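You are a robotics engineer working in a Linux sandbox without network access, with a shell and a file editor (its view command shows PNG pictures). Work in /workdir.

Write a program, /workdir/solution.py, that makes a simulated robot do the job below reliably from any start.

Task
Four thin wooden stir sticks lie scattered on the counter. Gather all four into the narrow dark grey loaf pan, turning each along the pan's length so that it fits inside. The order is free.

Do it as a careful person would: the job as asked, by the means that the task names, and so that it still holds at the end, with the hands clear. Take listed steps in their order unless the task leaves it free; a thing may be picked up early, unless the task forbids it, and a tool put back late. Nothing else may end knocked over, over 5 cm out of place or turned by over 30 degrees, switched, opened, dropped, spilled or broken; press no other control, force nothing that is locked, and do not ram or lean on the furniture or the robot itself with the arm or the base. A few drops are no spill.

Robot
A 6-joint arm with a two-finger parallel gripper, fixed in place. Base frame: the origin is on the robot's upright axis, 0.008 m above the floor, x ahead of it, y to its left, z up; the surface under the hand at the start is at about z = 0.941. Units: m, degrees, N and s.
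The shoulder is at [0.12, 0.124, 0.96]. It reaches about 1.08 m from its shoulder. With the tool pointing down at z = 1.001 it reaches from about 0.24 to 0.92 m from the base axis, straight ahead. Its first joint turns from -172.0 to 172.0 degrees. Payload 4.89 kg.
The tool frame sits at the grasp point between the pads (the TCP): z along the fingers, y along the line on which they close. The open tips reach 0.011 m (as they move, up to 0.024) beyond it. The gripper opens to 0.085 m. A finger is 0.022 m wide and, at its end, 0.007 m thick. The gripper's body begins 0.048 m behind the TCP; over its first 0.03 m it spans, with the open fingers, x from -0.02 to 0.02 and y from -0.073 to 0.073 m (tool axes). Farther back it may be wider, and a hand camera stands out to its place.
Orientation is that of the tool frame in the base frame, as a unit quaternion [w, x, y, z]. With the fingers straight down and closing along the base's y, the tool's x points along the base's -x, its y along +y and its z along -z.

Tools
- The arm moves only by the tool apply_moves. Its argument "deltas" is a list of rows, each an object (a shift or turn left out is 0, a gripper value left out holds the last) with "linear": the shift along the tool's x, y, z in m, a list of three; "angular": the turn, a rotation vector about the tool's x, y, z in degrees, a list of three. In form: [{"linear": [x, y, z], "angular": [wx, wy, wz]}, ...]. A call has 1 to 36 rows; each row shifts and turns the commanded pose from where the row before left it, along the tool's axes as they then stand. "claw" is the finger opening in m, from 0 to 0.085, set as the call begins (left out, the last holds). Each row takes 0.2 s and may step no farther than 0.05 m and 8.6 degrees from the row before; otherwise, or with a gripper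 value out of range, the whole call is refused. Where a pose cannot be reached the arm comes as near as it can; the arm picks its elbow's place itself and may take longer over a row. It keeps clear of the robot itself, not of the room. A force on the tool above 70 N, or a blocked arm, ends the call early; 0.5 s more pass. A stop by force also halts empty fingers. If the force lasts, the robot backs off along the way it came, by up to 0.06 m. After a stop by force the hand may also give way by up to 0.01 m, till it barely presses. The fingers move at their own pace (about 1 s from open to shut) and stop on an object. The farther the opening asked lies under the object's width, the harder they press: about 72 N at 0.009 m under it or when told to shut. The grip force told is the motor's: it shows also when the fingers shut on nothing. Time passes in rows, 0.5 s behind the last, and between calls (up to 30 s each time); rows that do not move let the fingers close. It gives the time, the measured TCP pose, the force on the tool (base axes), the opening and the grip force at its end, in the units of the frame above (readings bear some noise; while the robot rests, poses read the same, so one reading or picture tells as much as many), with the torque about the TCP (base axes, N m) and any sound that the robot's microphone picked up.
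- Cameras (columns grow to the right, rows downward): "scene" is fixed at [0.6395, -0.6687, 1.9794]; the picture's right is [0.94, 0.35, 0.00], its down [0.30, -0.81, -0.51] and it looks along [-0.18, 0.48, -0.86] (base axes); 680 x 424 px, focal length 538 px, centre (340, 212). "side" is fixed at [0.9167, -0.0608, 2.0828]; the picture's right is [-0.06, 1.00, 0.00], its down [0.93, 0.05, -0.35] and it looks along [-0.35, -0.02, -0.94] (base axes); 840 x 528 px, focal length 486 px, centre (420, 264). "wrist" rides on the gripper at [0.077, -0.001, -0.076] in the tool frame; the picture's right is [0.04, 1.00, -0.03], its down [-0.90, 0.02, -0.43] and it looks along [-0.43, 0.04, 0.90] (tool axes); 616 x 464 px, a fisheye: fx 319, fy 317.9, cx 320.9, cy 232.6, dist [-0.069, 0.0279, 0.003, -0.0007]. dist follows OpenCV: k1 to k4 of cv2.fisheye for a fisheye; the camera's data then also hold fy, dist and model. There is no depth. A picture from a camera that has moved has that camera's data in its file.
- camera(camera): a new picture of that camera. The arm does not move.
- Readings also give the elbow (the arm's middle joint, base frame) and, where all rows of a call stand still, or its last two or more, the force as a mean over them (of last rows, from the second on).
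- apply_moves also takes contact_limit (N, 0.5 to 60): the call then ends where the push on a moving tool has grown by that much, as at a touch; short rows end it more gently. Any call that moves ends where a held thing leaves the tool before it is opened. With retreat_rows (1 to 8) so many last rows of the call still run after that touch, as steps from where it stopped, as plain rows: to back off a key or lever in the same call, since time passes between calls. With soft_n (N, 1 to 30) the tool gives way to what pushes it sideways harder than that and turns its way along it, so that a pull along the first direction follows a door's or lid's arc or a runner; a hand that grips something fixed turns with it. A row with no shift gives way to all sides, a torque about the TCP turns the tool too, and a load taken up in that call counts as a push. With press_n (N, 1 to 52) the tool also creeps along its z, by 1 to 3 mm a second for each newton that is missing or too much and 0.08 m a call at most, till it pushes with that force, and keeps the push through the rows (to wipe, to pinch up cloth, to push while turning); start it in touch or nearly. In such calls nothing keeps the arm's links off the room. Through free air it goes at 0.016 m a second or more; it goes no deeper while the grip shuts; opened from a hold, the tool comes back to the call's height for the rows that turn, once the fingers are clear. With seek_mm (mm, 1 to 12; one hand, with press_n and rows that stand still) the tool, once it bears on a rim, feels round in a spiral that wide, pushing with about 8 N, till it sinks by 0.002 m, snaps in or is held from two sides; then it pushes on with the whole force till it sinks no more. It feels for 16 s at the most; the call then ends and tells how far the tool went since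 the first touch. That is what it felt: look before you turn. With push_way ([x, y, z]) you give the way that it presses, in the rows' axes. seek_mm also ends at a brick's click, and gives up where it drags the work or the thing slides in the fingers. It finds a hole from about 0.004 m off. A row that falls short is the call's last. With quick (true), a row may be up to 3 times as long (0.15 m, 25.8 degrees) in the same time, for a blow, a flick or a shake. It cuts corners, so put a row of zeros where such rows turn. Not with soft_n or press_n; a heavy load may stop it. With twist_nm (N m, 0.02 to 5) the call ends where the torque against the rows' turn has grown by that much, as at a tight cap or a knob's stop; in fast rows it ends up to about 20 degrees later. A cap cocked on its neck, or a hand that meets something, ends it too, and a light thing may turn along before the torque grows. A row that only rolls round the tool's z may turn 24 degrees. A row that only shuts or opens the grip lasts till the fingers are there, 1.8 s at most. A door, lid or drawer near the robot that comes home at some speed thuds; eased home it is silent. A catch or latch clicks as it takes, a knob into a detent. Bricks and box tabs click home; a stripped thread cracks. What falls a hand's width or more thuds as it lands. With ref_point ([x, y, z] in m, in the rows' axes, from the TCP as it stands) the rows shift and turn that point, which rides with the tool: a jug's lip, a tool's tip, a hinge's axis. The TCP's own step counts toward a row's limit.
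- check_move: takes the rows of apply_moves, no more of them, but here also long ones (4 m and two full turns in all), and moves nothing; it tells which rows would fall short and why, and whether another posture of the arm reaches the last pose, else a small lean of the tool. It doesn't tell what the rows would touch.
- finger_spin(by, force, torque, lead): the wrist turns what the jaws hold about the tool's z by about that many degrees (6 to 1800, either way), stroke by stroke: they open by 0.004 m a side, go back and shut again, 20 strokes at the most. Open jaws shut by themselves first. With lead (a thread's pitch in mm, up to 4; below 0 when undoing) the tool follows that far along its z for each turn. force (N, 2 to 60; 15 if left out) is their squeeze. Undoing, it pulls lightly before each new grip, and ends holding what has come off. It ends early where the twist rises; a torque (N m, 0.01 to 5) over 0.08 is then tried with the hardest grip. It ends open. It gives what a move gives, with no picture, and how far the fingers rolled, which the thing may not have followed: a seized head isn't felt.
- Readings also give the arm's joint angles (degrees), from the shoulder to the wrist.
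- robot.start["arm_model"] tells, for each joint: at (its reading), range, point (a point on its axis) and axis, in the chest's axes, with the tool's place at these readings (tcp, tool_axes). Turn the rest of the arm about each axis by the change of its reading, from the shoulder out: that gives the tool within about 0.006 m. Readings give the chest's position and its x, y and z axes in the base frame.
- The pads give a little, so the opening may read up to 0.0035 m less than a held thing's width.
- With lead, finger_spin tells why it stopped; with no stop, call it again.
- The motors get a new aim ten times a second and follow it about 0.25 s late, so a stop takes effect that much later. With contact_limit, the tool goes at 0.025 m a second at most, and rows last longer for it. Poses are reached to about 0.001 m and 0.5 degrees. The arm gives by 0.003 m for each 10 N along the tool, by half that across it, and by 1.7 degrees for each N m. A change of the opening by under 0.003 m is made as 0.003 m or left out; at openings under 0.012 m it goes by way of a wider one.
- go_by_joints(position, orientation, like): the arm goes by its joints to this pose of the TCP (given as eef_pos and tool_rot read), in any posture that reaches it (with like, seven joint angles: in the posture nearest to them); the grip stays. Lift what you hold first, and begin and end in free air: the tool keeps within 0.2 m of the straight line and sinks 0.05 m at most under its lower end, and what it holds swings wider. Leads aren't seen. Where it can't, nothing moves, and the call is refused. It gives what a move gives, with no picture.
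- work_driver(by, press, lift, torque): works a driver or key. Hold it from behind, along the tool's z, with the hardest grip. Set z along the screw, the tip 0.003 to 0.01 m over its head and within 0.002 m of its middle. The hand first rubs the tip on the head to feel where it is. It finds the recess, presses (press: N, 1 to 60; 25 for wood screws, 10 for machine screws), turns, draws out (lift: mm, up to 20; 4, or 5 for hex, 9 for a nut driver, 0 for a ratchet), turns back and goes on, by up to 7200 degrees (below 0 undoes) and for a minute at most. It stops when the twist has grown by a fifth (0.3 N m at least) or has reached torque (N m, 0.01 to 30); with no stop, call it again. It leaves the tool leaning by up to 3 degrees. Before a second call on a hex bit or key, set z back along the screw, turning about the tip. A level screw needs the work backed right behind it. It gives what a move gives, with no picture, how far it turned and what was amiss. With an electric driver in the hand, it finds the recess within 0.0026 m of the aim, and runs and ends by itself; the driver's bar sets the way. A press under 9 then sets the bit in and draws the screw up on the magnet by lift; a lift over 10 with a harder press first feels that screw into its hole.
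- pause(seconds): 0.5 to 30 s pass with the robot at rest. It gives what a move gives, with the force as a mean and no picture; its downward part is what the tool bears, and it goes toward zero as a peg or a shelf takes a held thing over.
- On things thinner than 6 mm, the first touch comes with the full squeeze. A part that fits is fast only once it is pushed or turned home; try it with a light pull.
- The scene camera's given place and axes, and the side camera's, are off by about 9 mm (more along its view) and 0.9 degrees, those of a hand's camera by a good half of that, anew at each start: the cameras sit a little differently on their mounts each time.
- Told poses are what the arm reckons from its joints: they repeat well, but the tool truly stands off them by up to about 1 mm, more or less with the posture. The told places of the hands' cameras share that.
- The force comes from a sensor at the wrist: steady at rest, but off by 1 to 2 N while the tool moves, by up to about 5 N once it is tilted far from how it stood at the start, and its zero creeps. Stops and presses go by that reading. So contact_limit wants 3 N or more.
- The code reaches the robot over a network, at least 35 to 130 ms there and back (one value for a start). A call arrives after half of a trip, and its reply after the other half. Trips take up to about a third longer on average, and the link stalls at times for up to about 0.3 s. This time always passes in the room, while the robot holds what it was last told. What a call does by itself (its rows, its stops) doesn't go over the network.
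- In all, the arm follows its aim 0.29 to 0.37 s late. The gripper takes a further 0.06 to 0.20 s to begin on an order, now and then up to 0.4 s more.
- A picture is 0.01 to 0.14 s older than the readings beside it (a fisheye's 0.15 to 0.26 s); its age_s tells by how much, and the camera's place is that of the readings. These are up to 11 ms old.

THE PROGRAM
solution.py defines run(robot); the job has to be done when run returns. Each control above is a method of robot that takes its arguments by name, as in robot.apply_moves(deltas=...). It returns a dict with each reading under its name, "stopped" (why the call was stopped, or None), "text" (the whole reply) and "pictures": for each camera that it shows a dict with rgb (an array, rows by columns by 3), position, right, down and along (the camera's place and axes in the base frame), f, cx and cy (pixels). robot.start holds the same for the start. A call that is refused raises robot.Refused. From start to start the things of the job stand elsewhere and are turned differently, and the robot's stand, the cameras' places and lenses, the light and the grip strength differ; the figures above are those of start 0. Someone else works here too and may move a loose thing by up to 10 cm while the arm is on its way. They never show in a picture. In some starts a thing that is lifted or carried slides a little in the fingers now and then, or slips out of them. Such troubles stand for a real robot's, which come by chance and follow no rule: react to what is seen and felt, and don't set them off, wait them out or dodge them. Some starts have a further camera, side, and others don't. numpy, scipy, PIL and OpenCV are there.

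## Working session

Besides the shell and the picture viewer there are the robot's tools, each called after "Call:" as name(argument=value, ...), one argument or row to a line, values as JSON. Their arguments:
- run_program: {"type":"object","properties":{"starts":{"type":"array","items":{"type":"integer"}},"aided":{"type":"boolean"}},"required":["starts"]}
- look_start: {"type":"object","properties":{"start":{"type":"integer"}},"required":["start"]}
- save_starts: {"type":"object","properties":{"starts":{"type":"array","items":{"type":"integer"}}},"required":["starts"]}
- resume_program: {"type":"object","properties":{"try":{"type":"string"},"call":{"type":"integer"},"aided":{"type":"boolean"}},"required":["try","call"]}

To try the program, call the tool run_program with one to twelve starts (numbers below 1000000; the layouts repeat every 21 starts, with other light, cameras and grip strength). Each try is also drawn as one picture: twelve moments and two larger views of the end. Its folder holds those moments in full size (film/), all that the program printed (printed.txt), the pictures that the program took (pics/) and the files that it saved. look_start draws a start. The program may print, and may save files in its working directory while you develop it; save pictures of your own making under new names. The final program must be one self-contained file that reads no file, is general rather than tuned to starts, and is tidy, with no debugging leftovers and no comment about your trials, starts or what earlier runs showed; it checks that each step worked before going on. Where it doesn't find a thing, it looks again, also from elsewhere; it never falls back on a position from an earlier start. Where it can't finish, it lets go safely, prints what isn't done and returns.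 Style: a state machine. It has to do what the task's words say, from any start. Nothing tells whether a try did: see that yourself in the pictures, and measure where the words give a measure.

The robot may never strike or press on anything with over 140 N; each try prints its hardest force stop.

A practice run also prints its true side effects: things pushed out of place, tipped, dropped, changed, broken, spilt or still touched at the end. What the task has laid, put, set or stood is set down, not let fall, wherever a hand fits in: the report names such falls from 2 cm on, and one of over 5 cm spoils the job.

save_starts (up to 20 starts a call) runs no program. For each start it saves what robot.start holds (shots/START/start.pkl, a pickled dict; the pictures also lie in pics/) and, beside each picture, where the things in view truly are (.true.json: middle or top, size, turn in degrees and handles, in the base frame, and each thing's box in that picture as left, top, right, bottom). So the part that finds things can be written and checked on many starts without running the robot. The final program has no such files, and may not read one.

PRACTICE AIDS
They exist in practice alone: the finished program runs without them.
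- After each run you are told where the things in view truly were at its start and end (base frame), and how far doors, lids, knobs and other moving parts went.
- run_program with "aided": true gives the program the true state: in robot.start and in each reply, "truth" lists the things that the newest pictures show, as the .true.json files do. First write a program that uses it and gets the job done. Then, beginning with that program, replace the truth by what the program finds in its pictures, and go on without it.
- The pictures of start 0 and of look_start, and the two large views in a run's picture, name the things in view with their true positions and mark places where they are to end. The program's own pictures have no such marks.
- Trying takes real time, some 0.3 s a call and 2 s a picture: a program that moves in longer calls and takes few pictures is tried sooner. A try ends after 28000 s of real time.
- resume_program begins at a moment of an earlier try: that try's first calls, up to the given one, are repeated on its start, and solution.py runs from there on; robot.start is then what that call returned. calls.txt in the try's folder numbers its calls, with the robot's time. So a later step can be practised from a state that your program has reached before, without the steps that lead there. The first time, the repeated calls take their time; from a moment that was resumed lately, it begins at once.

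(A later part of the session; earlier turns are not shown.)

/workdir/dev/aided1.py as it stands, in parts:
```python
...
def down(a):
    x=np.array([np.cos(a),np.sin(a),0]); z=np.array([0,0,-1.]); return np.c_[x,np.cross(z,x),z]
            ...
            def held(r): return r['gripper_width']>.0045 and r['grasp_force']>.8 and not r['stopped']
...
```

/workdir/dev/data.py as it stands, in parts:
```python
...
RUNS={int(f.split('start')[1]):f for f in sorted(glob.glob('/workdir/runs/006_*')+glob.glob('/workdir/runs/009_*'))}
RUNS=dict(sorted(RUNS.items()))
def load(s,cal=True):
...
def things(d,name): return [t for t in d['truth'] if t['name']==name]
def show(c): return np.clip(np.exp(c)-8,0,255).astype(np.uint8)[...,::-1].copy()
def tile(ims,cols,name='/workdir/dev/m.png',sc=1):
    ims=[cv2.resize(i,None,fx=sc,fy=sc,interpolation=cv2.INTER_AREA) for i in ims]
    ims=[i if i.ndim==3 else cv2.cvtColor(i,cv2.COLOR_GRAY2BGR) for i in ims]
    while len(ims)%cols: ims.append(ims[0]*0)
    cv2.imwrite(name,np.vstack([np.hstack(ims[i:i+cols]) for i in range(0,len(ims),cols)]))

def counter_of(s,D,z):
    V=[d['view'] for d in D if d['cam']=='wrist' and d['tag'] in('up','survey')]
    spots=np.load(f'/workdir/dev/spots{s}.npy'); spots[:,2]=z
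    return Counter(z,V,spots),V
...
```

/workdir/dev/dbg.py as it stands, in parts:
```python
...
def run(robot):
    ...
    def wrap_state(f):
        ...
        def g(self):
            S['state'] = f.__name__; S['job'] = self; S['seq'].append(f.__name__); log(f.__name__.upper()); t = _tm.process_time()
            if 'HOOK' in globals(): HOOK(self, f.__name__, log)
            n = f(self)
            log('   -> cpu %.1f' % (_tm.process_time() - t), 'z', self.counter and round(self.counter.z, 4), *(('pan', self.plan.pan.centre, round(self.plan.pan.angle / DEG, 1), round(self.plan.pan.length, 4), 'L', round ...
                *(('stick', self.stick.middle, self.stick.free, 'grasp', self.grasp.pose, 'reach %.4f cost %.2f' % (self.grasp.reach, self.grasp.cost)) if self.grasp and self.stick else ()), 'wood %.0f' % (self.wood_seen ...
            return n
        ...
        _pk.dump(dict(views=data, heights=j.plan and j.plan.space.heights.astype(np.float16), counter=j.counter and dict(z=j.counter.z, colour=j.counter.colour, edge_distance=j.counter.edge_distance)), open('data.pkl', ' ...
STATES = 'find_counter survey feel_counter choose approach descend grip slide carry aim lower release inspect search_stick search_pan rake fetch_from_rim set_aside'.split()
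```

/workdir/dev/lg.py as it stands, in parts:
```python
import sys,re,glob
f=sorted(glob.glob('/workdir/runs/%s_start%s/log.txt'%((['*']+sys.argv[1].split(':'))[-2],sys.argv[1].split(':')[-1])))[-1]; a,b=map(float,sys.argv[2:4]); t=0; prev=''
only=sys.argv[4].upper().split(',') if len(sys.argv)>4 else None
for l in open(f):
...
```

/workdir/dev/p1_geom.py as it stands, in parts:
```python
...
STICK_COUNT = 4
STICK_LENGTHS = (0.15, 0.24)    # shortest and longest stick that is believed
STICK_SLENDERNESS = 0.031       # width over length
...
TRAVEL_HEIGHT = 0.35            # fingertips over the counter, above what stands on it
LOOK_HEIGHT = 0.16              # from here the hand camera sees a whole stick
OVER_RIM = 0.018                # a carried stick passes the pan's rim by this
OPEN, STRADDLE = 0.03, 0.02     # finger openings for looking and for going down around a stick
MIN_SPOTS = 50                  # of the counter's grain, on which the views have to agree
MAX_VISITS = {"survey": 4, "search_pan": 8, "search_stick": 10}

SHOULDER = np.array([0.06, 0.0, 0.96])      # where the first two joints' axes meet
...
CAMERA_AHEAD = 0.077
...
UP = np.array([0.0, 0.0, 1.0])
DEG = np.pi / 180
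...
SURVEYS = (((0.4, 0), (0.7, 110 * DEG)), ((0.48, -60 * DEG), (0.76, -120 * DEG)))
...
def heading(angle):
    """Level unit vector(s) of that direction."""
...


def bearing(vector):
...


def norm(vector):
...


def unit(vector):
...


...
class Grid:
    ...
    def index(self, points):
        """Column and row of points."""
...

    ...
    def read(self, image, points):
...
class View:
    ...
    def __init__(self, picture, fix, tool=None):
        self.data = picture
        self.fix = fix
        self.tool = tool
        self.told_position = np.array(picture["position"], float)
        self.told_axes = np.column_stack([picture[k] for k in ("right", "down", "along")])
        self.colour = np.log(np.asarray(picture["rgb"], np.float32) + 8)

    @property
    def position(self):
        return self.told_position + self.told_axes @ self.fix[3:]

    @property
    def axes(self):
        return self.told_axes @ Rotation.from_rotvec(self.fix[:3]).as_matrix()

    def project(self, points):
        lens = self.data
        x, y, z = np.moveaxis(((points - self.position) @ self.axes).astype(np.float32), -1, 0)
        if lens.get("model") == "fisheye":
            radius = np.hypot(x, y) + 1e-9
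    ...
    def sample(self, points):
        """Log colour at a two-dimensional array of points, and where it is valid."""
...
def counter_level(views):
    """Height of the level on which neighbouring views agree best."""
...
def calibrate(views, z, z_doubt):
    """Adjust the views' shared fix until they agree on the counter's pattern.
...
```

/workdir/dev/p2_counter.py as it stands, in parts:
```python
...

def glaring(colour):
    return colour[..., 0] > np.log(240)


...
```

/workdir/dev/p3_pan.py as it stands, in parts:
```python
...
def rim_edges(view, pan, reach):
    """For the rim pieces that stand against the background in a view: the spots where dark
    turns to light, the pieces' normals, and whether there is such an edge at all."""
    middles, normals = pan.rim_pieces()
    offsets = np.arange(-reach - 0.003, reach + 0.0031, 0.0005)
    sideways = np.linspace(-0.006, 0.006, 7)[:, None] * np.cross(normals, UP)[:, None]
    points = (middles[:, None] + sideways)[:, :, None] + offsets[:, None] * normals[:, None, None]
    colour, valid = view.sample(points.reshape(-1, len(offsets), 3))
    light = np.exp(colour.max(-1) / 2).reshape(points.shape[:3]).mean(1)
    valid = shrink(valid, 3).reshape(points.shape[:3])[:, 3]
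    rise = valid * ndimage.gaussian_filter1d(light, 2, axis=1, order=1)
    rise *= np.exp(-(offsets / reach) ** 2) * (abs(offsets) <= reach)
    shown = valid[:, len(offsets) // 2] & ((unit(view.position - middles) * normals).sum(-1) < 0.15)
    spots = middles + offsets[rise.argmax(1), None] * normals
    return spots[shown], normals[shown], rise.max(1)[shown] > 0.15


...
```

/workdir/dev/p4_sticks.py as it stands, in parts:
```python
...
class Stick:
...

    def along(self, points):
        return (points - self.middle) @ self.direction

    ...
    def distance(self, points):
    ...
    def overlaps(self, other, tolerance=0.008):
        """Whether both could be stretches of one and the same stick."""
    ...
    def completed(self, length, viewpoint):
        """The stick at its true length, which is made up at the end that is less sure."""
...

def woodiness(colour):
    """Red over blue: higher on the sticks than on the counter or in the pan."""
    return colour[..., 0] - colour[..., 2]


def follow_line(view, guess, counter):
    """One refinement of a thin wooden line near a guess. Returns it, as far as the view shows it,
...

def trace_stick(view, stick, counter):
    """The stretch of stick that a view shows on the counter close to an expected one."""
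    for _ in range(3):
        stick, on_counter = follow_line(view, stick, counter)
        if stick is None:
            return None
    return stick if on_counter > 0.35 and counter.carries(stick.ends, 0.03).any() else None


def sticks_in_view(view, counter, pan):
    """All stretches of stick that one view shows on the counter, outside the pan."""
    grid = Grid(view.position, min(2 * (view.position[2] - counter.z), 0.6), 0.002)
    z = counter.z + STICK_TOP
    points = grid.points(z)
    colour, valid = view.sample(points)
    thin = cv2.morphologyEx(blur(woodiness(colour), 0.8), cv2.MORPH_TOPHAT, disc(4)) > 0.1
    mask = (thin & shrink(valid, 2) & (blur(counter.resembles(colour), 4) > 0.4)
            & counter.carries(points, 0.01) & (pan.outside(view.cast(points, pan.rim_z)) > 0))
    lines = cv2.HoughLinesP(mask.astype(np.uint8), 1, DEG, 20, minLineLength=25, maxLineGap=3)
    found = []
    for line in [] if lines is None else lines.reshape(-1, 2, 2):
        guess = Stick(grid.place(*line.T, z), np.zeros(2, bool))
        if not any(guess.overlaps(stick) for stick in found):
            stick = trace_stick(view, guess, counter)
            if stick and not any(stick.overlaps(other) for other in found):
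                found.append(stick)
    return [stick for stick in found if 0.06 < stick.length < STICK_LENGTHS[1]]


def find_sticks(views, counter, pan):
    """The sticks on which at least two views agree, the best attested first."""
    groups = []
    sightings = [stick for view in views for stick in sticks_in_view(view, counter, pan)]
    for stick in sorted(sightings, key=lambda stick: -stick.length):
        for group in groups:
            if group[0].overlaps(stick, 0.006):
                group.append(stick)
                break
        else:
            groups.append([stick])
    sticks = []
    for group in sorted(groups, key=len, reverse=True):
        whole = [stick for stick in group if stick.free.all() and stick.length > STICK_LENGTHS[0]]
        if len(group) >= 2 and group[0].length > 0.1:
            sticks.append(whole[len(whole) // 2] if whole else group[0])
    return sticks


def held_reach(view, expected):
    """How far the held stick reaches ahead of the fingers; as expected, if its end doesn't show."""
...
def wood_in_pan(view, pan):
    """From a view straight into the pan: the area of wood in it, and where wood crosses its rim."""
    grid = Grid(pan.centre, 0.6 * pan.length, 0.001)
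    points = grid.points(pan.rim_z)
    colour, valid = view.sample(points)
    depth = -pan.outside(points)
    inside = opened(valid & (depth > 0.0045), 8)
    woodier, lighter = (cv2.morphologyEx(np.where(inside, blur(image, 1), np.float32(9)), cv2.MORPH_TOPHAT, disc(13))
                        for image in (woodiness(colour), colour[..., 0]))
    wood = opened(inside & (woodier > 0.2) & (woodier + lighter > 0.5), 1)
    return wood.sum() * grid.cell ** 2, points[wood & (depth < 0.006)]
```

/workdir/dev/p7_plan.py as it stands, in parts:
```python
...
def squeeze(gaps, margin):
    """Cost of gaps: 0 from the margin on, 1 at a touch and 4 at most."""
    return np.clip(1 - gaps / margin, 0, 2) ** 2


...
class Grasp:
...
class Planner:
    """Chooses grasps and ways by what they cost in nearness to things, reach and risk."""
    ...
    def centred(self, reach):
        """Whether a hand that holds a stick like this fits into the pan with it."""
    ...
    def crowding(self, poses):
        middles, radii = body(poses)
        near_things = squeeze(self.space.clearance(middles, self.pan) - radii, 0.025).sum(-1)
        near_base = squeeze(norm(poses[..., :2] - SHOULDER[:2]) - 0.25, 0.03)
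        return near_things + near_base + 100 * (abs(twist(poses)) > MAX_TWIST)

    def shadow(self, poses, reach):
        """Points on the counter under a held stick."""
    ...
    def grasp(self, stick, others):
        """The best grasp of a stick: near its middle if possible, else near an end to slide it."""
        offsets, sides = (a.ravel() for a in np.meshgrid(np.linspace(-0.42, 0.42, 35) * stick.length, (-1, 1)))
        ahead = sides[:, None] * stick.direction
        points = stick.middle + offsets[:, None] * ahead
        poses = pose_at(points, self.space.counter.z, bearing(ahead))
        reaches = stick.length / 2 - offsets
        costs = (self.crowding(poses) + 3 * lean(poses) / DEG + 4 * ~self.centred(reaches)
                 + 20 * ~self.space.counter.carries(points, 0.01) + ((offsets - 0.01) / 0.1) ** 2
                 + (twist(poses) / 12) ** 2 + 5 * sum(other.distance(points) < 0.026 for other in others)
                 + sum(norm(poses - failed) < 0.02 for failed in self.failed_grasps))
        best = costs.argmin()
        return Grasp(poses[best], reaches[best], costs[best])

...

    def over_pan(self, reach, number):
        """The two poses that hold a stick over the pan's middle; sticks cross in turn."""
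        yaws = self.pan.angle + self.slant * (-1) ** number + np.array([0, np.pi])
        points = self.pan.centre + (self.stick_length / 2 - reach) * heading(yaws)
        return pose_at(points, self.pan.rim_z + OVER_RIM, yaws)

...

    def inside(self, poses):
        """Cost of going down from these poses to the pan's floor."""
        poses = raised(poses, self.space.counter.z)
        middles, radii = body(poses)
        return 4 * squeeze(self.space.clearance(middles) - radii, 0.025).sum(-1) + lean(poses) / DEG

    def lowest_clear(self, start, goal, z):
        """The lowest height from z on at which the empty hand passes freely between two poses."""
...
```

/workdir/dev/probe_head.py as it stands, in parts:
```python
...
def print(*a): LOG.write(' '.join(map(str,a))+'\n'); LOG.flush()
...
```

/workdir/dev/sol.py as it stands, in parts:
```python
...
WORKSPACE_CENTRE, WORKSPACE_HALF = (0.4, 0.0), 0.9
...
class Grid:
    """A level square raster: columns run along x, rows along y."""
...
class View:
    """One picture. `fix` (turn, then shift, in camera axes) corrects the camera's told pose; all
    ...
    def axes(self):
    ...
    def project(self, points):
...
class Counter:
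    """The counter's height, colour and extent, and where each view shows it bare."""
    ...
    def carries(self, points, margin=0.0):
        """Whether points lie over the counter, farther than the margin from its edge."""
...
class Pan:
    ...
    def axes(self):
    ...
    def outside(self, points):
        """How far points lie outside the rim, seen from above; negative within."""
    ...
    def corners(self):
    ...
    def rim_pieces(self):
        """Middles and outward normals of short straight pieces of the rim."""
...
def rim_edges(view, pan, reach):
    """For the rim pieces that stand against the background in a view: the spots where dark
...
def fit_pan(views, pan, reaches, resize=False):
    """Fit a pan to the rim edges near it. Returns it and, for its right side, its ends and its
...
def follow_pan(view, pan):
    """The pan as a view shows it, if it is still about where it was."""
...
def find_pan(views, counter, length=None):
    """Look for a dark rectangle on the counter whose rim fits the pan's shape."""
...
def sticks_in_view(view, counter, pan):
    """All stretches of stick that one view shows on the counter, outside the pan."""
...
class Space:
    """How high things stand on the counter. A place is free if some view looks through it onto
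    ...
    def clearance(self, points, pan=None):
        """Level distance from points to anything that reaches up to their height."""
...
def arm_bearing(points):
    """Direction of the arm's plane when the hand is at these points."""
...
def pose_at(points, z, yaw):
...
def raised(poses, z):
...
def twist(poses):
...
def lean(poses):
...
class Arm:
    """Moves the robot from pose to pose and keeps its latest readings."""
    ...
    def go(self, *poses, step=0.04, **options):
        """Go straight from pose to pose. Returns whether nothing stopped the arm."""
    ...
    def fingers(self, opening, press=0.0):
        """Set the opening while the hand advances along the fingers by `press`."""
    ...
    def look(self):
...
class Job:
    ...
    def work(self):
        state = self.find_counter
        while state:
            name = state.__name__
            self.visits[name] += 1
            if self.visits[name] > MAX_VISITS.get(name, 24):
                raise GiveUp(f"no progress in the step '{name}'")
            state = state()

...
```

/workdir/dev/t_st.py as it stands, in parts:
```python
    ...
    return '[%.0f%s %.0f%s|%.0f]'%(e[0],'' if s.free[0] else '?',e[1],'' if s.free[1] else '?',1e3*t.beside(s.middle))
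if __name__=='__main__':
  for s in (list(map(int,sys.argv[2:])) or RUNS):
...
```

View /workdir/runs/010_start12/film.png

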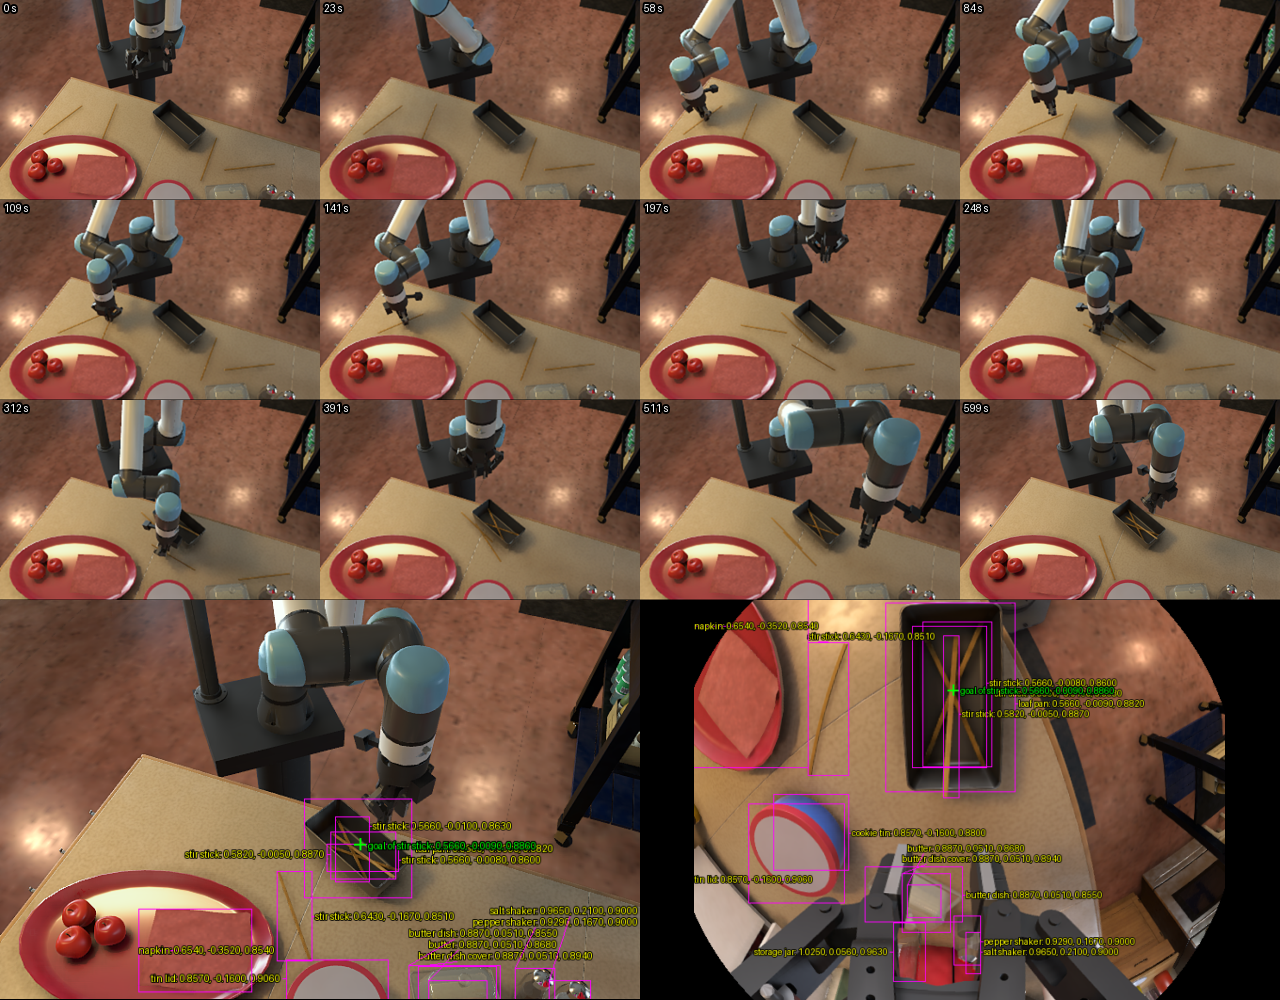

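```bash
cd /workdir/dev
cat > rv.py <<'E'
from data import *
def load_run(name):
    r,s=(['*']+name.split(':'))[-2:]
    f=sorted(glob.glob(f'/workdir/runs/{r}_start{s}/data.pkl'))[-1]; R=pickle.load(open(f,'rb'))
    for d in R['views']: d['view']=View(d['pic'],d['fix'] if d['tag'] not in('find_counter','survey') else R['views'][-1]['fix'],d['tool']); d['pan']=d['pan'] and Pan(**d['pan'])
    c=Counter.__new__(Counter); c.__dict__.update(R['counter'] or {}); c.grid=Grid(WORKSPACE_CENTRE,WORKSPACE_HALF,.004)
    return R['views'],c,R
def draw(im,v,pts,col):
    u,w=v.project(np.array(pts)); 
    for a,b in zip(u,w): cv2.circle(im,(int(round(a)),int(round(b))),3,col,1)
if __name__=='__main__':
    D,c,R=load_run(sys.argv[1]); ims=[]
    for i in map(int,sys.argv[2:]):
        d=D[i]; v=d['view']; im=show(v.colour)
        if d['pan']:
            for s in sticks_in_view(v,c,d['pan']): draw(im,v,np.linspace(*s.ends,6),(255,0,0)); print(i,s.middle,round(s.length,3),s.free)
            draw(im,v,d['pan'].corners()[1::2],(0,255,0))
        cv2.putText(im,f"{i} {d['tag']}",(5,20),0,.7,(255,255,255),2); ims.append(im)
    tile(ims,min(len(ims),3 if len(ims)>4 else 2),sc=.8 if len(ims)>4 else 1)
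E
python rv.py 010:12 55 59 60 61 75 76
```

```text
55 [ 0.528  -0.0874  0.8517] 0.196 [ True  True]
55 [ 0.6104 -0.0684  0.8517] 0.197 [ True  True]
60 [ 0.6454 -0.0623  0.8517] 0.125 [ True  True]
61 [ 0.5276 -0.0873  0.8517] 0.194 [ True  True]
```

View /workdir/dev/m.png

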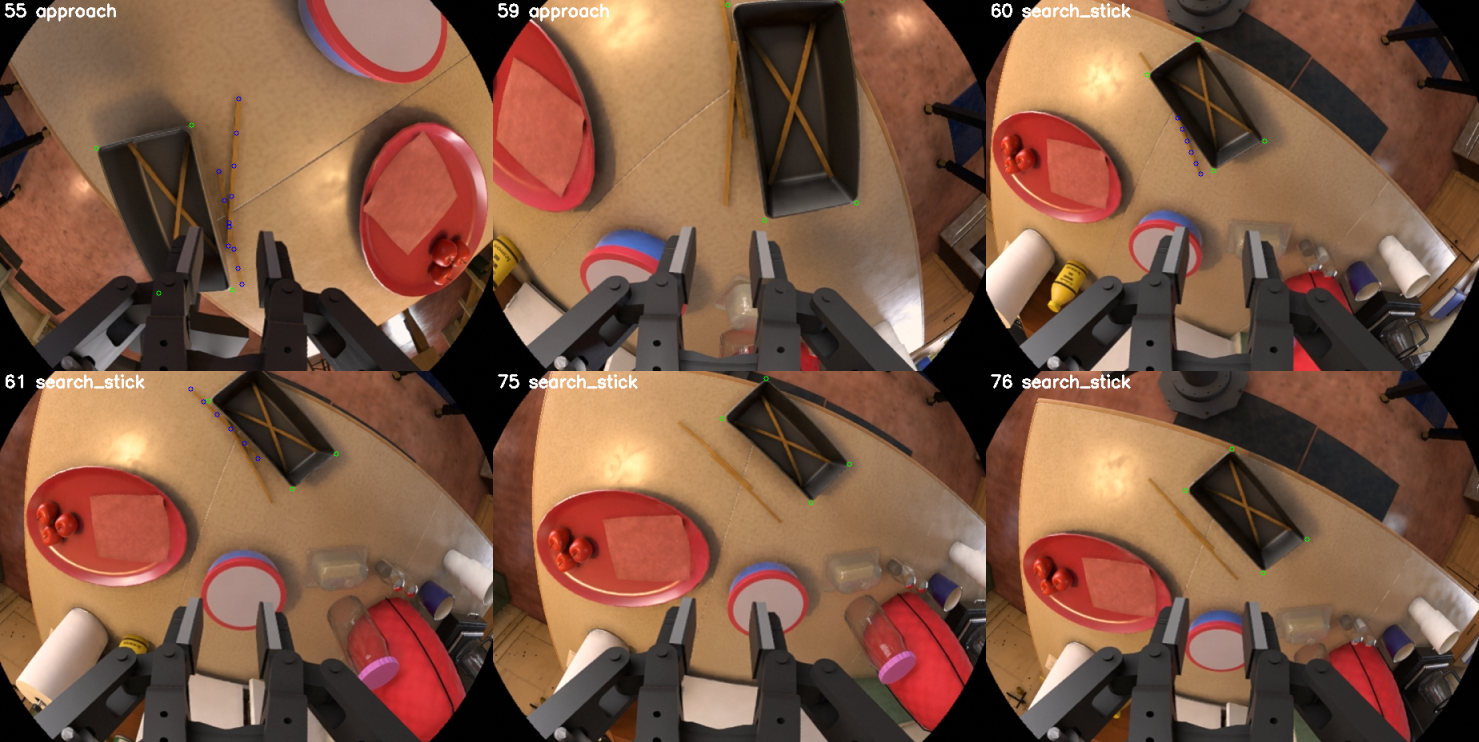

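```bash
cd /workdir/dev && python - <<'E'
import re
def sub(f,a,b):
    s=open(f).read(); assert s.count(a)==1,(f,a,s.count(a)); open(f,'w').write(s.replace(a,b))
# ---- sticks
sub('p4_sticks.py','''def trace_stick(view, stick, counter):
    """The stretch of stick that a view shows on the counter close to an expected one."""
    for _ in range(3):
        stick, on_counter = follow_line(view, stick, counter)
        if stick is None:
            return None
    return stick if on_counter > 0.35 and counter.carries(stick.ends, 0.03).any() else None
''','''def trace_stick(view, stick, counter, amid_counter=0.35):
    """The stretch of stick that a view shows close to an expected one, if at least that share of
    it lies amid the counter."""
    for _ in range(3):
        stick, share = follow_line(view, stick, counter)
        if stick is None:
            return None
    return stick if share >= amid_counter and counter.carries(stick.ends, 0.03).any() else None
''')
sub('p4_sticks.py','''    return [stick for stick in found if 0.06 < stick.length < STICK_LENGTHS[1]]
''','''    # Two sticks in a row look like a long one.
    return [stick for stick in found if 0.06 < stick.length < STICK_LENGTHS[1] * (1.7 if stick.free.all() else 1)]
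''')
sub('p4_sticks.py','''        whole = [stick for stick in group if stick.free.all() and stick.length > STICK_LENGTHS[0]]
''','''        whole = [stick for stick in group if stick.whole]
''')
sub('p4_sticks.py','''    def along(self, points):''','''    @property
    def whole(self):
        return self.free.all() and STICK_LENGTHS[0] < self.length < STICK_LENGTHS[1]

    def along(self, points):''')
sub('p4_sticks.py','''    return wood.sum() * grid.cell ** 2, points[wood & (depth < 0.006)]

''','''    return wood.sum() * grid.cell ** 2, points[wood & (depth < 0.006)]


def stick_on_rim(view, crossings):
    """A short stretch of the stick that runs over the rim at one of these points."""
    directions = heading(np.arange(0, 180, 2) * DEG)
    along, across = np.linspace(-0.025, 0.025, 21), np.array([-0.008, -0.0015, 0.0015, 0.008])
    pattern = (along[:, None, None] * directions[:, None, None]
               + across[:, None] * np.cross(UP, directions)[:, None, None])
    colour, _ = view.sample(crossings[:, None] + pattern.reshape(-1, 3))
    wood = woodiness(colour).reshape(len(crossings), *pattern.shape[:3])
    ridge = np.clip(wood[..., 1:3].min(-1) - wood[..., ::3].max(-1), 0, 0.5).mean(-1)
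    place, direction = np.unravel_index(ridge.argmax(), ridge.shape)
    return Stick(crossings[place] + np.outer(along[[0, -1]], directions[direction]), np.zeros(2, bool))

''')
# ---- planner
s=open('p7_plan.py').read()
a=s.index('    def over_pan('); b=s.index('    def inside(')
s=s[:a]+'''    def hemming(self, poses, reach):
        """Cost of nearness to things for the arm and the stick that it holds."""
        points = raised(self.shadow(poses, reach), poses[..., None, 2] - 0.01)
        return self.crowding(poses) + squeeze(self.space.clearance(points, self.pan), 0.025).sum(-1)

    def over_pan(self, reach, yaw):
        """The pose that holds a stick's middle over the pan's."""
        point = self.pan.centre + (self.stick_length / 2 - reach) * heading(yaw)
        return pose_at(point, self.pan.rim_z + OVER_RIM, yaw)

    def entry(self, start, reach, number):
        """The pose in which a stick arrives over the pan, and the yaw at which it then goes down.
        It arrives crosswise where there is room, so that the rim catches it if it slips. Inside,
        the sticks slant to the left and to the right in turn."""
        ends = self.over_pan(reach, self.pan.angle + self.slant * (-1) ** number + np.array([0, np.pi]))
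        turns = np.arange(-80, 81, 20) * DEG
        arrivals = ends[:, None] + np.outer(turns, (0, 0, 0, 1))
        costs = (3 * self.hemming(np.linspace(arrivals, ends[:, None], 9), reach).max(0)
                 + self.inside(ends)[:, None] + np.cos(arrivals[..., 3] - self.pan.angle) ** 2
                 + 0.05 * abs(arrivals[..., 3] - start[3]))
        end, turn = np.unravel_index(costs.argmin(), costs.shape)
        return arrivals[end, turn], ends[end, 3]

    def carry(self, start, goal, reach):
        """Poses that take a held stick to a goal: low, and over bare counter where possible."""
        middle = (start + goal) / 2
        stops = np.vstack([Grid(middle, 0.22, 0.04).points(0).reshape(-1, 3), start[:3]])
        turnings = list(itertools.combinations_with_replacement((start[3], middle[3], goal[3]), 2))
        routes = np.array([[start, [*stop, before], [*stop, after], goal]
                           for stop in stops for before, after in turnings])
        ways = np.linspace(routes[:, :-1], routes[:, 1:], 14, axis=2)
        legs = np.diff(routes, axis=1)
        lengths = np.hypot(norm(legs[..., :2]), 0.2 * legs[..., 3])
        points = self.shadow(ways, reach)
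        middles = points[..., 3, :]
        exposed = ((self.space.clearance(points) < 0.02).mean(-1) + 4 * ~self.space.counter.carries(middles, 0.03)
                   + (self.pan.outside(middles) < 0.06) * 2 * np.cos(ways[..., 3] - self.pan.angle) ** 2)
        options = []
        for z in np.linspace(goal[2], self.space.counter.z + TRAVEL_HEIGHT, 5):
            hemmed = self.hemming(raised(ways, z), reach)
            costs = (lengths * (1 + 3 * exposed + 5 * hemmed).mean(-1)).sum(-1) + 2 * hemmed.max((1, 2)) + 12 * z
            options.append((costs.min(), [*raised(routes[costs.argmin()], z), goal]))
        return min(options, key=lambda option: option[0])[1]

    def free_place(self, start, others):
        """A pose nearby in which a stick can be laid on the counter, wherever it is held."""
        places = Grid(start, 0.32, 0.02).points(0).reshape(-1, 1, 3)
        poses = pose_at(places, self.space.counter.z, np.arange(0, 360, 15) * DEG).reshape(-1, 4)
        points = np.concatenate([self.shadow(poses, reach) for reach in (0, self.stick_length)], -2)
        costs = (self.crowding(poses) + lean(poses) / DEG + norm((poses - start) * (1, 1, 0, 0.1))
                 + (squeeze(self.space.clearance(points, self.pan), 0.05)
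                    + ~self.space.counter.carries(points, 0.01)).sum(-1)
                 + sum(other.distance(points).min(-1) < 0.035 for other in others))
        return poses[costs.argmin()]

'''+s[b:]
s=s.replace('''    """Cost of gaps: 0 from the margin on, 1 at a touch and 4 at most."""''','''    """Cost of gaps: 0 from the margin on, 1 at a touch and 4 at most."""''')
s=s.replace('''        costs = (self.crowding(poses) + 3 * lean(poses) / DEG + 4 * ~self.centred(reaches)
''','''        costs = (self.crowding(poses) + 3 * lean(poses) / DEG + 2.5 * ~self.centred(reaches)
''')
s=s.replace('''        near_base =''','''        on_pan = ((self.pan.outside(middles) < radii) & (middles[..., 2] < self.pan.rim_z)).any(-1)
        near_base =''').replace("return near_things + near_base +","return near_things + 3 * on_pan + near_base +")
open('p7_plan.py','w').write(s)
sub('p1_geom.py','MAX_VISITS = {"survey": 4, "search_pan": 8, "search_stick": 10}','MAX_VISITS = collections.defaultdict(lambda: 60, survey=5, search_pan=10, search_stick=20, fetch=12)')
E
cat > p8_job.py <<'E'
# ---------------------------------------------------------------- the state machine

class GiveUp(Exception):
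    """The job can't be finished."""


class Job:
    """Each state is a method that returns the next state, or None when the job is done."""

    def __init__(self, robot):
        self.arm = Arm(robot)
        self.visits = collections.Counter()
        self.counter = self.plan = None
        self.waiting = []               # sticks on the counter, apart from the one in work
        self.stick = self.grasp = None  # the one in work
        self.yaw_in_pan = None
        self.placed = 0

    def work(self):
        state = self.find_counter
        while state:
            name = state.__name__
            self.visits[name] += 1
            if self.visits[name] > MAX_VISITS[name]:
                raise GiveUp(f"no progress in the step '{name}'")
            state = state()

    # Getting to know the place

    def find_counter(self):
        z = self.arm.pose[2] + 0.09
        self.move(raised(self.arm.pose, z))
        for direction in np.array([0, -40, 40]) * DEG:
            row = SHOULDER + 0.45 * heading(direction) + np.outer((0.08, 0, -0.08), heading(direction + np.pi / 2))
            views = self.tour(pose_at(row, z, direction + np.pi))
            level, spots = calibrate(views, counter_level(views), 0.02)
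            if len(spots) >= MIN_SPOTS:
                self.counter = Counter(level, views, spots)
                return self.survey
        raise GiveUp("no counter in sight")

    def survey(self):
        z = self.counter.z + TRAVEL_HEIGHT
        self.move(raised(self.arm.pose, z), claw=0.085)
        stops = []
        for radius, twisted in SURVEYS[1 - self.visits["survey"] % 2]:
            ring = SHOULDER + radius * heading(np.arange(-3, 4) * 0.26 / radius)
            ring = ring[self.counter.carries(ring, -0.1)]
            stops += list(pose_at(ring, z, arm_bearing(ring) + np.pi + twisted))
        return self.choose if self.take_stock(self.tour(stops), self.counter.z) else self.survey

    def feel_counter(self):
        """Touch the counter beside a stick, and read the survey again with that true height."""
        self.travel(raised(self.grasp.pose, self.counter.z + LOOK_HEIGHT))
        if not self.touch_down(0.025):
            raise GiveUp("the counter is not where it seems to be")
        z = self.arm.pose[2]
        self.move(raised(self.arm.pose, z + LOOK_HEIGHT))
        return self.choose if self.take_stock(self.counter.views, z) else self.survey

    # Taking a stick

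    def choose(self):
        if self.placed == STICK_COUNT:
            return None
        if not self.waiting:
            return self.survey
        grasps = [self.plan.grasp(stick, [other for other in self.waiting if other is not stick])
                  for stick in self.waiting]
        easiest = np.argmin([grasp.cost - 3 * (stick is self.stick) for stick, grasp in zip(self.waiting, grasps)])
        self.stick, self.grasp = self.waiting.pop(easiest), grasps[easiest]
        return self.approach if self.visits["feel_counter"] else self.feel_counter

    def approach(self):
        self.travel(raised(self.grasp.pose, self.counter.z + LOOK_HEIGHT))
        stick = self.see_stick()
        if stick is None:
            return self.search_stick
        planned = self.grasp.pose
        self.stick, self.grasp = stick, self.plan.grasp(stick, self.waiting)
        return self.descend if norm(self.grasp.pose - planned) < 0.04 else self.approach

    def descend(self):
        if not self.touch_down(0.006):
            self.plan.failed_grasps.append(self.grasp.pose)
            return self.search_pan
        stick = self.see_stick()
        moved = stick is not None and stick.free.any() and norm(stick.middle - self.stick.middle) > 0.012
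        return self.approach if moved else self.grip

    def grip(self):
        if self.pinch():
            return self.slide
        self.plan.failed_grasps.append(self.grasp.pose)
        return self.approach

    def slide(self):
        """Draw the stick clear of its neighbours; if it is held by an end, leave it there."""
        start = self.arm.pose
        goal = self.plan.slide(start, self.grasp.reach, self.waiting)
        for pose in (start, goal):
            if not self.bring(raised(pose, start[2] + 0.003), step=0.01):
                return self.search_stick
        if self.plan.centred(self.grasp.reach):
            return self.carry
        self.arm.fingers(STRADDLE, press=0.002)
        self.waiting.append(self.stick)
        return self.choose

    # Putting it into the pan

    def carry(self):
        arrival, self.yaw_in_pan = self.plan.entry(self.arm.pose, self.grasp.reach, self.placed)
        route = self.plan.carry(self.arm.pose, arrival, self.grasp.reach)
        return self.aim if self.bring(*route, step=0.03) else self.inspect

    def aim(self):
        view = self.arm.look()
        pan = follow_pan(view, self.plan.pan)
        if pan is None:
            return self.search_pan
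        self.plan.pan = pan
        self.grasp.reach = held_reach(view, self.grasp.reach)
        return self.lower

    def lower(self):
        """Turn the stick along the pan and go down until it bears on something."""
        above = self.plan.over_pan(self.grasp.reach, self.yaw_in_pan)
        if not self.bring(above, raised(above, self.counter.z + 0.003), step=0.004, contact_limit=3):
            return self.inspect
        if self.arm.pose[2] < self.plan.pan.rim_z - 0.008:
            return self.release
        return self.search_pan if self.bring(above, step=0.01) else self.inspect

    def release(self):
        self.arm.fingers(0.015, press=-0.001)
        self.move(raised(self.arm.pose, self.plan.pan.rim_z + 0.03), step=0.015)
        self.stick = None
        self.placed += 1
        return self.inspect

    def inspect(self):
        """Look straight into the pan: no stick may rest on its rim."""
        view = self.look_down(self.plan.pan.centre)
        pan = follow_pan(view, self.plan.pan)
        if pan is None:
            return self.search_pan
        self.plan.pan = pan
        wood, crossings = wood_in_pan(view, pan)
        self.wood_seen, self.crossings = wood, crossings
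        if len(crossings):
            self.stick = stick_on_rim(view, crossings)
            return self.fetch
        return self.search_stick if self.stick else self.choose

    # Taking a stick off the rim

    def fetch(self):
        view = self.look_down(self.stick.middle)
        _, crossings = wood_in_pan(view, self.plan.pan)
        crossings = crossings[norm(crossings - self.stick.middle) < 0.02]
        if not len(crossings):
            return self.inspect
        self.stick = stick_on_rim(view, crossings)
        poses = pose_at(self.stick.middle, self.plan.pan.rim_z, bearing(self.stick.direction) + np.array([0, np.pi]))
        costs = self.plan.crowding(poses) + lean(poses) / DEG + 0.1 * abs(twist(poses))
        self.grasp = Grasp(poses[costs.argmin()], self.plan.stick_length / 2, costs.min())
        return self.set_aside if self.touch_down(0.006) and self.pinch() else self.inspect

    def set_aside(self):
        """Lay the stick on the counter, to take it by its middle from there. It may hang steeply."""
        self.placed = max(0, min(self.placed, STICK_COUNT - 1 - len(self.waiting)))
        place = self.plan.free_place(self.arm.pose, self.waiting)
        route = self.plan.carry(self.arm.pose, raised(place, self.plan.pan.rim_z + 0.085), self.grasp.reach)
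        if not (self.bring(*route, step=0.02) and self.bring(place, step=0.005, contact_limit=8)):
            return self.inspect
        self.arm.fingers(STRADDLE, press=-0.002)
        return self.search_stick

    # Looking for what is missing

    def search_stick(self):
        place = self.stick.middle
        found = [stick.completed(self.plan.stick_length, place)
                 for stick in find_sticks(self.look_around(place), self.counter, self.plan.pan)]
        new = [stick for stick in found if not any(stick.overlaps(other) for other in self.waiting)]
        self.waiting += new
        self.stick = min(new, key=lambda stick: norm(stick.middle - place), default=None)
        return self.choose

    def search_pan(self):
        pan = find_pan(self.look_around(self.plan.pan.centre), self.counter, self.plan.pan.length)
        if pan is None:
            return self.search_pan
        self.plan.pan = pan
        return self.carry if self.arm.holding else self.inspect

    # Steps that several states share

    def move(self, *poses, **options):
        if not self.arm.go(*poses, **options):
            raise GiveUp(f"the arm was stopped: {self.arm.reading['stopped']}")

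    def bring(self, *poses, **options):
        """Move with a stick in the hand. Returns whether it is still there."""
        self.arm.go(*poses, **options)
        self.stick = Stick(self.plan.shadow(self.arm.pose, self.grasp.reach)[[0, -1]], self.stick.free)
        return self.arm.holding

    def travel(self, goal):
        """Take the empty hand up, across and down to a pose."""
        start = self.arm.pose
        z = self.plan.lowest_clear(start, goal, goal[2])
        if start[2] < z - 0.003:
            self.move(raised(start, z), step=0.025)
        self.move(raised(goal, z), goal, claw=OPEN)

    def tour(self, poses):
        """Take a picture at each pose, the nearest first."""
        poses, views = list(poses), []
        while poses:
            self.move(poses.pop(np.argmin(norm((poses - self.arm.pose) * (1, 1, 1, 0.3)))))
            views.append(self.arm.look())
        return views

    def look_around(self, place):
        """Three pictures from high around a place, from other sides each time."""
        z = self.counter.z + TRAVEL_HEIGHT
        self.move(raised(self.arm.pose, z), step=0.025)
        points = place + 0.08 * heading(self.visits.total() + np.array([0, 120, 240]) * DEG)
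        outward = (points - SHOULDER) * (1, 1, 0)
        points = SHOULDER + unit(outward) * np.clip(norm(outward), 0.34, 0.76)[:, None]
        return self.tour(pose_at(points, z, arm_bearing(points) + np.pi))

    def look_down(self, place):
        yaw = self.arm.pose[3]
        self.travel(pose_at(place - CAMERA_AHEAD * heading(yaw), self.counter.z + 0.22, yaw))
        return self.arm.look()

    def see_stick(self):
        view = self.arm.look()
        stick = trace_stick(view, self.stick, self.counter, amid_counter=0.1)
        return stick and stick.completed(self.plan.stick_length, view.position)

    def touch_down(self, doubt):
        """Lower the fingers around the stick. Returns whether they met its support in due place."""
        pose = self.grasp.pose
        self.move(raised(pose, self.arm.pose[2]), raised(pose, self.plan.pan.rim_z + OVER_RIM), step=0.02,
                  claw=STRADDLE)
        return (self.arm.go(raised(pose, pose[2] + doubt), step=0.005, contact_limit=5)
                and not self.arm.go(raised(pose, pose[2] - doubt), step=0.001, contact_limit=4))

    def pinch(self):
        """Close the fingers while they bear on the support, or they would ride over the stick.
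        Returns whether they hold it, be it flat or on edge."""
        width = STICK_SLENDERNESS * self.plan.stick_length
        self.arm.fingers(width + 0.0035, press=0.001)
        for lying_width in (width, width / 2):
            self.arm.fingers(lying_width - 0.0015)
            if self.arm.holding:
                return True
        self.arm.fingers(STRADDLE, press=-0.003)
        return False

    def take_stock(self, views, z):
        """Find counter, pan, sticks and free space in a survey. Returns whether that worked."""
        z, spots = calibrate(views, z, 1e-4 if self.visits["feel_counter"] else 0.02)
        if len(spots) < MIN_SPOTS:
            return False
        counter = Counter(z, views, spots)
        pan = find_pan(views, counter)
        sticks = find_sticks(views, counter, pan)[:STICK_COUNT] if pan else []
        lengths = [self.plan.stick_length] if self.visits["grip"] else [s.length for s in sticks if s.whole]
        if not (sticks and lengths):
            return False
        self.counter = counter
        self.plan = Planner(Space(counter, pan), pan, np.median(lengths), [])
        self.waiting = [stick.completed(self.plan.stick_length, SHOULDER) for stick in sticks]
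        return True

    def withdraw(self):
        """Set a held stick down on whatever is under it, and lift the hand clear."""
        if self.counter is None:
            return
        if self.arm.holding:
            self.arm.go(raised(self.arm.pose, self.counter.z), step=0.004, contact_limit=4)
            self.arm.fingers(0.015, press=-0.001)
        self.arm.go(raised(self.arm.pose, self.counter.z + TRAVEL_HEIGHT), step=0.005, contact_limit=15)


def run(robot):
    job = Job(robot)
    try:
        job.work()
        print("All four sticks lie in the pan.")
    except (GiveUp, robot.Refused) as reason:
        print(f"Not done: only {job.placed} of the {STICK_COUNT} sticks were laid into the pan ({reason}).")
        job.withdraw()
E
sed -i "s/'wood %.0f' % (self.wood_seen \* 1e6)/'wood %.0f' % (getattr(self,'wood_seen',0) * 1e6)/; s/rake fetch_from_rim set_aside/fetch set_aside/" dbg.py
cat t_plan.py; python rv.py 010:12 55 59 60 61 75 76; python - <<'E'
from rv import *
D,c,R=load_run('010:12')
s=Stick(np.array([[0.6104,-0.0684,.8517]])+np.outer((-.0975,.0975),heading(.172)),np.ones(2,bool))
print(follow_line(D[59]['view'],s,c)); print(trace_stick(D[59]['view'],s,c,.1))
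for i in (39,54,78,100):
    v=D[i]['view']; p=follow_pan(v,D[i]['pan']); w,cr=wood_in_pan(v,p); print(i,w*1e6,len(cr))
    if len(cr): s=stick_on_rim(v,cr); print(s.middle,bearing(s.direction)/DEG)
E
```

```text
from t_st import *
ims=[]
for s in (list(map(int,sys.argv[1:])) or RUNS):
    D,z=load(s); C,V=counter_of(s,D,z); P=find_pan(V,C); S=Space(C,P)
    im=cv2.applyColorMap((S.heights/.33*255).astype(np.uint8),cv2.COLORMAP_JET); im[S.heights==0]=200; im[(C.edge_distance==0)&(S.heights==0)]=90
    im=cv2.resize(im,None,fx=2,fy=2)
    px=lambda p:tuple((2*C.grid.index(p)).round().astype(int).tolist())
    cv2.polylines(im,[cv2.convexHull(np.array([px(c) for c in P.corners()]))],True,(0,0,0),2)
    K={t['name']:t for d in D if d['tag'] in('survey',) for t in d['truth'] if 'size' in t and t['name'] not in('stir stick','loaf pan')}
    def gap(poses):
        m,r=body(poses); return min([.1]+[(norm((m-t['centre'])[...,:2])-r-min(t['size'][:2])/2+9*(m[...,2]>t['foot_top_z'][1])).min() for t in K.values()])*1e3
    X=find_sticks(V,C,P); L=np.median([x.length for x in X if x.free.all()]); pl=Planner(S,P,L,[]); o=[]
    for k,x in enumerate(X):
        x=x.completed(L,P.centre); cv2.line(im,px(x.ends[0]),px(x.ends[1]),(0,80,160),3)
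        g=pl.grasp(x,X[:k]+X[k+1:]); sl=pl.slide(g.pose,g.reach,X[:k]+X[k+1:]); t0=time.time(); R=pl.carry(sl,g.reach,k); t1=time.time()-t0
        cv2.line(im,px(g.pose),px(sl),(0,0,255),2)
        for a,b in zip(R,R[1:]): cv2.line(im,px(a),px(b),(0,130,0),1)
        for a in [g.pose]+R[1:]: cv2.arrowedLine(im,px(a),px(a[:3]+.05*heading(a[3])),(255,0,255),1)
        o.append('[off%.0f c%.1f gap%.0f sl%.0f h%.0f cg%.0f]'%((L/2-g.reach)*1e3,g.cost,gap(g.pose),norm(sl-g.pose)*1e3,(R[0][2]-z)*100,gap(np.linspace(R[:-1],R[1:],20))))
    print(s,*o,'%.1fs'%t1)
    ims.append(im[120:720,250:850])
tile(ims,4,sc=.64)
55 [ 0.528  -0.0874  0.8517] 0.196 [ True  True]
55 [ 0.6104 -0.0684  0.8517] 0.197 [ True  True]
60 [ 0.6454 -0.0623  0.8517] 0.125 [ True  True]
61 [ 0.5276 -0.0873  0.8517] 0.194 [ True  True]
75 [ 0.5831 -0.1226  0.8517] 0.282 [ True  True]
76 [ 0.5828 -0.1227  0.8517] 0.282 [ True  True]
(Stick(ends=array([[ 0.5149, -0.0855,  0.8517],
       [ 0.7068, -0.0507,  0.8517]]), free=array([ True,  True])), np.float64(0.33163265306122447))
Stick(ends=array([[ 0.5149, -0.0855,  0.8517],
       [ 0.7068, -0.0508,  0.8517]]), free=array([ True,  True]))Traceback (most recent call last):
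  File "<stdin>", line 6, in <module>
  File "/workdir/dev/sol.py", line 626, in wood_in_pan
    grid = Grid(pan.centre, 0.6 * pan.length, 0.001)
                ^^^^^^^^^^
AttributeError: 'NoneType' object has no attribute 'centre'
```

```bash
cd /workdir/dev && cat > t_fp.py <<'E'
from rv import *
ims=[]
for name in sys.argv[1:]:
  D,c,R=load_run(name)
  for i,d in enumerate(D):
    if d['tag'] in('aim','inspect'):
        v=d['view']; p,s=fit_pan([v],d['pan'],(.008,.004)); ok=follow_pan(v,d['pan']) is not None
        w,cr=wood_in_pan(v,p)
        print(name,i,d['tag'],ok,s.round(2),((p.centre-d['pan'].centre)@p.axes.T*1e3).round(1)[:2],*((round(w*1e6),len(cr)) if d['tag']=='inspect' else ()))
        if not ok:
            im=show(v.colour); sp,n,f=rim_edges(v,p,.004); draw(im,v,p.rim_pieces()[0],(0,255,0)); draw(im,v,sp[f],(255,0,0)); ims.append(im)
if ims: tile(ims[:4],min(2,len(ims)))
E
python t_fp.py 010:12 010:2
```

```text
010:12 38 aim True [1. 1. 1.] [-0.2  0.2]
010:12 39 inspect False [1.   0.44 1.  ] [0.8 0.5] 1523 0
010:12 53 aim True [1. 1. 1.] [-1.2  0. ]
010:12 54 inspect True [1.   0.67 1.  ] [-0.7 -0.2] 2047 0
010:12 78 inspect True [1.  0.6 1. ] [-0.   0.4] 2190 0
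010:12 99 aim True [1. 1. 1.] [0.1 0.9]
010:12 100 inspect True [1.  0.7 1. ] [-0.1 -0.1] 3646 7
010:2 13 aim True [1. 1. 1.] [-0.3 -0.4]
010:2 14 inspect True [1. 1. 1.] [-0.3  1.9] 680 0
010:2 17 aim True [1. 1. 1.] [-0.9  0.4]
010:2 18 inspect True [1. 1. 1.] [ 0.2 -0.9] 1336 0
010:2 21 aim True [1.  0.8 1. ] [ 0.6 -0.7]
010:2 22 inspect True [1.   0.89 1.  ] [-0.1  0.5] 1513 0
010:2 25 aim True [1. 1. 1.] [1. 2.]
010:2 26 inspect True [1. 1. 1.] [-0.6 -0.9] 1934 0
```

View /workdir/dev/m.png

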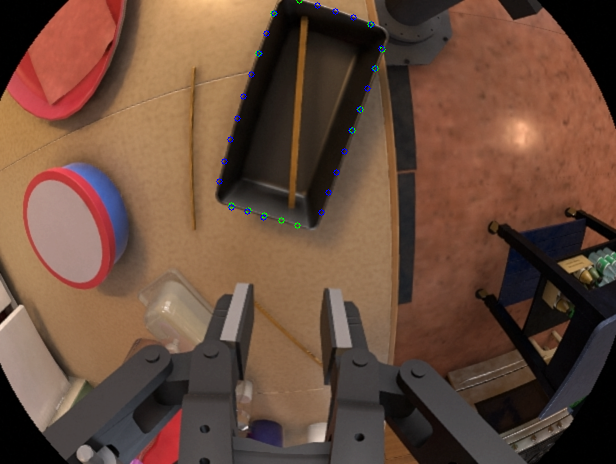

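```bash
cd /workdir/dev && cat t_pan2.py; cat > t_pan3.py <<'E'
from data import *
from multiprocessing import Pool
def f(s):
    D,z=load(s); C,V=counter_of(s,D,z); P=find_pan(V,C); d0=[d for d in D if d['tag']=='survey' and things(d,'loaf pan')][0]
    t=things(d0,'loaf pan')[0]; e=lambda P,t:np.r_[((P.centre-t['centre'])@P.axes.T)[:2]*1e3,(P.length-max(t['size']))*1e3]
    out=[]
    for d in D:
        if d['tag'] in('pan1','pan2','after') and d['cam']=='wrist' and things(d,'loaf pan'):
            t2=things(d,'loaf pan')[0]
            if norm(np.array(t2['centre'])-t['centre'])>.003: continue
            p,su=fit_pan([d['view']],P,(.008,.004)); out.append(np.r_[e(p,t2)[:2],np.nanmin(su)])
    return e(P,t),fit_pan(V,P,(.004,))[1].min(),out
with Pool(4) as p: R=p.map(f,list(RUNS))
E=np.array([r[0] for r in R]); print('survey rms',np.sqrt((E**2).mean(0)),'max',abs(E).max(0),'len bias',E[:,2].mean(),'min support',np.sort([r[1] for r in R])[:4])
O=np.array([o for r in R for o in r[2]]); print('follow n',len(O),'rms',np.sqrt((O[:,:2]**2).mean(0)),'max',abs(O[:,:2]).max(0),'sup',np.sort(O[:,2])[:12])
E
nproc; python t_pan3.py
python - <<'E'
s=open('p3_pan.py').read()
s=s.replace("light = np.exp(colour.max(-1) / 2).reshape(points.shape[:3]).mean(1)","light = (np.exp(colour.max(-1) / 2) + 6 * woodiness(colour)).reshape(points.shape[:3]).mean(1)")
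s=s.replace("the spots where dark\n    turns to light, the","the spots where dark grey\n    turns to a light or warm colour, the")
open('p3_pan.py','w').write(s)
s=open('p4_sticks.py').read()
w='''def woodiness(colour):
    """Red over blue: higher on the sticks than on the counter or in the pan."""
    return colour[..., 0] - colour[..., 2]


'''
s=s.replace(w,''); open('p4_sticks.py','w').write(s)
s=open('p2_counter.py').read(); s=s.replace('def glaring(',w.replace("higher on the sticks than on the counter or in the pan","highest on the sticks, lower on the counter, lowest on the pan")+'def glaring('); open('p2_counter.py','w').write(s)
E
python t_pan3.py; python t_fp.py 010:12
```

```text
from data import *
rng=np.random.default_rng(0); fp=[]; tp=[]
for s in RUNS:
    D,z=load(s)
    W=[d for d in D if d['cam']=='wrist' and things(d,'loaf pan')]
    for d in W:
        if d['tag'] in('pan2','after'):
            t2=things(d,'loaf pan')[0]; q0=Pan(at_height(t2['centre'],z),np.radians(t2['yaw']+90),max(t2['size'])-.001)
            tp.append((round(float(np.nanmin(fit_pan([d['view']],replace(q0,centre=q0.centre+[.002,-.002,0]),(.008,.004))[1])),2),s,d['tag']))
            for k in range(10):
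                q1=Pan(q0.centre+heading(rng.uniform(0,7))*rng.uniform(.02,.1),q0.angle+rng.normal()*.05,q0.length); q=follow_pan(d['view'],q1)
                if q and norm(q.centre-q0.centre)>.008: fp.append((s,*((q.centre-q0.centre)@q0.axes[:2].T*1000).round().astype(int).tolist()))
print(sorted(tp)[:10]); print(len(fp)/len(tp)/10,fp[::3])
2
survey rms [1.0559 0.5943 1.4634] max [2.0034 1.0556 2.5324] len bias -1.274022648555674 min support [0.6585 0.7297 0.7778 0.8372]
follow n 157 rms [0.8282 0.7529] max [3.5898 2.3616] sup [0.     0.     0.     0.1667 0.3333 0.3333 0.5    0.5    0.6    0.6    0.6667 0.6667]
survey rms [0.8741 0.4666 1.4217] max [1.6859 1.0474 2.5373] len bias -1.1304617643084127 min support [0.7561 0.7925 0.8    0.8043]
follow n 157 rms [0.9883 0.7634] max [3.5765 2.5575] sup [0.     0.     0.     0.     0.     0.1429 0.1667 0.1667 0.3333 0.4    0.5    0.5   ]
010:12 38 aim True [1. 1. 1.] [-1.  1.]
010:12 39 inspect True [1. 1. 1.] [1.6 0.4] 1527 0
010:12 53 aim True [1.  0.8 1. ] [-0.8  0.1]
010:12 54 inspect True [1.   0.56 0.89] [-0.9 -0.4] 2062 0
010:12 78 inspect True [1.   1.   0.89] [0.6 0.4] 2191 0
010:12 99 aim True [1.  1.  0.8] [-0.2  1.7]
010:12 100 inspect True [1.   1.   0.78] [ 0.4 -0.4] 3647 7
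```

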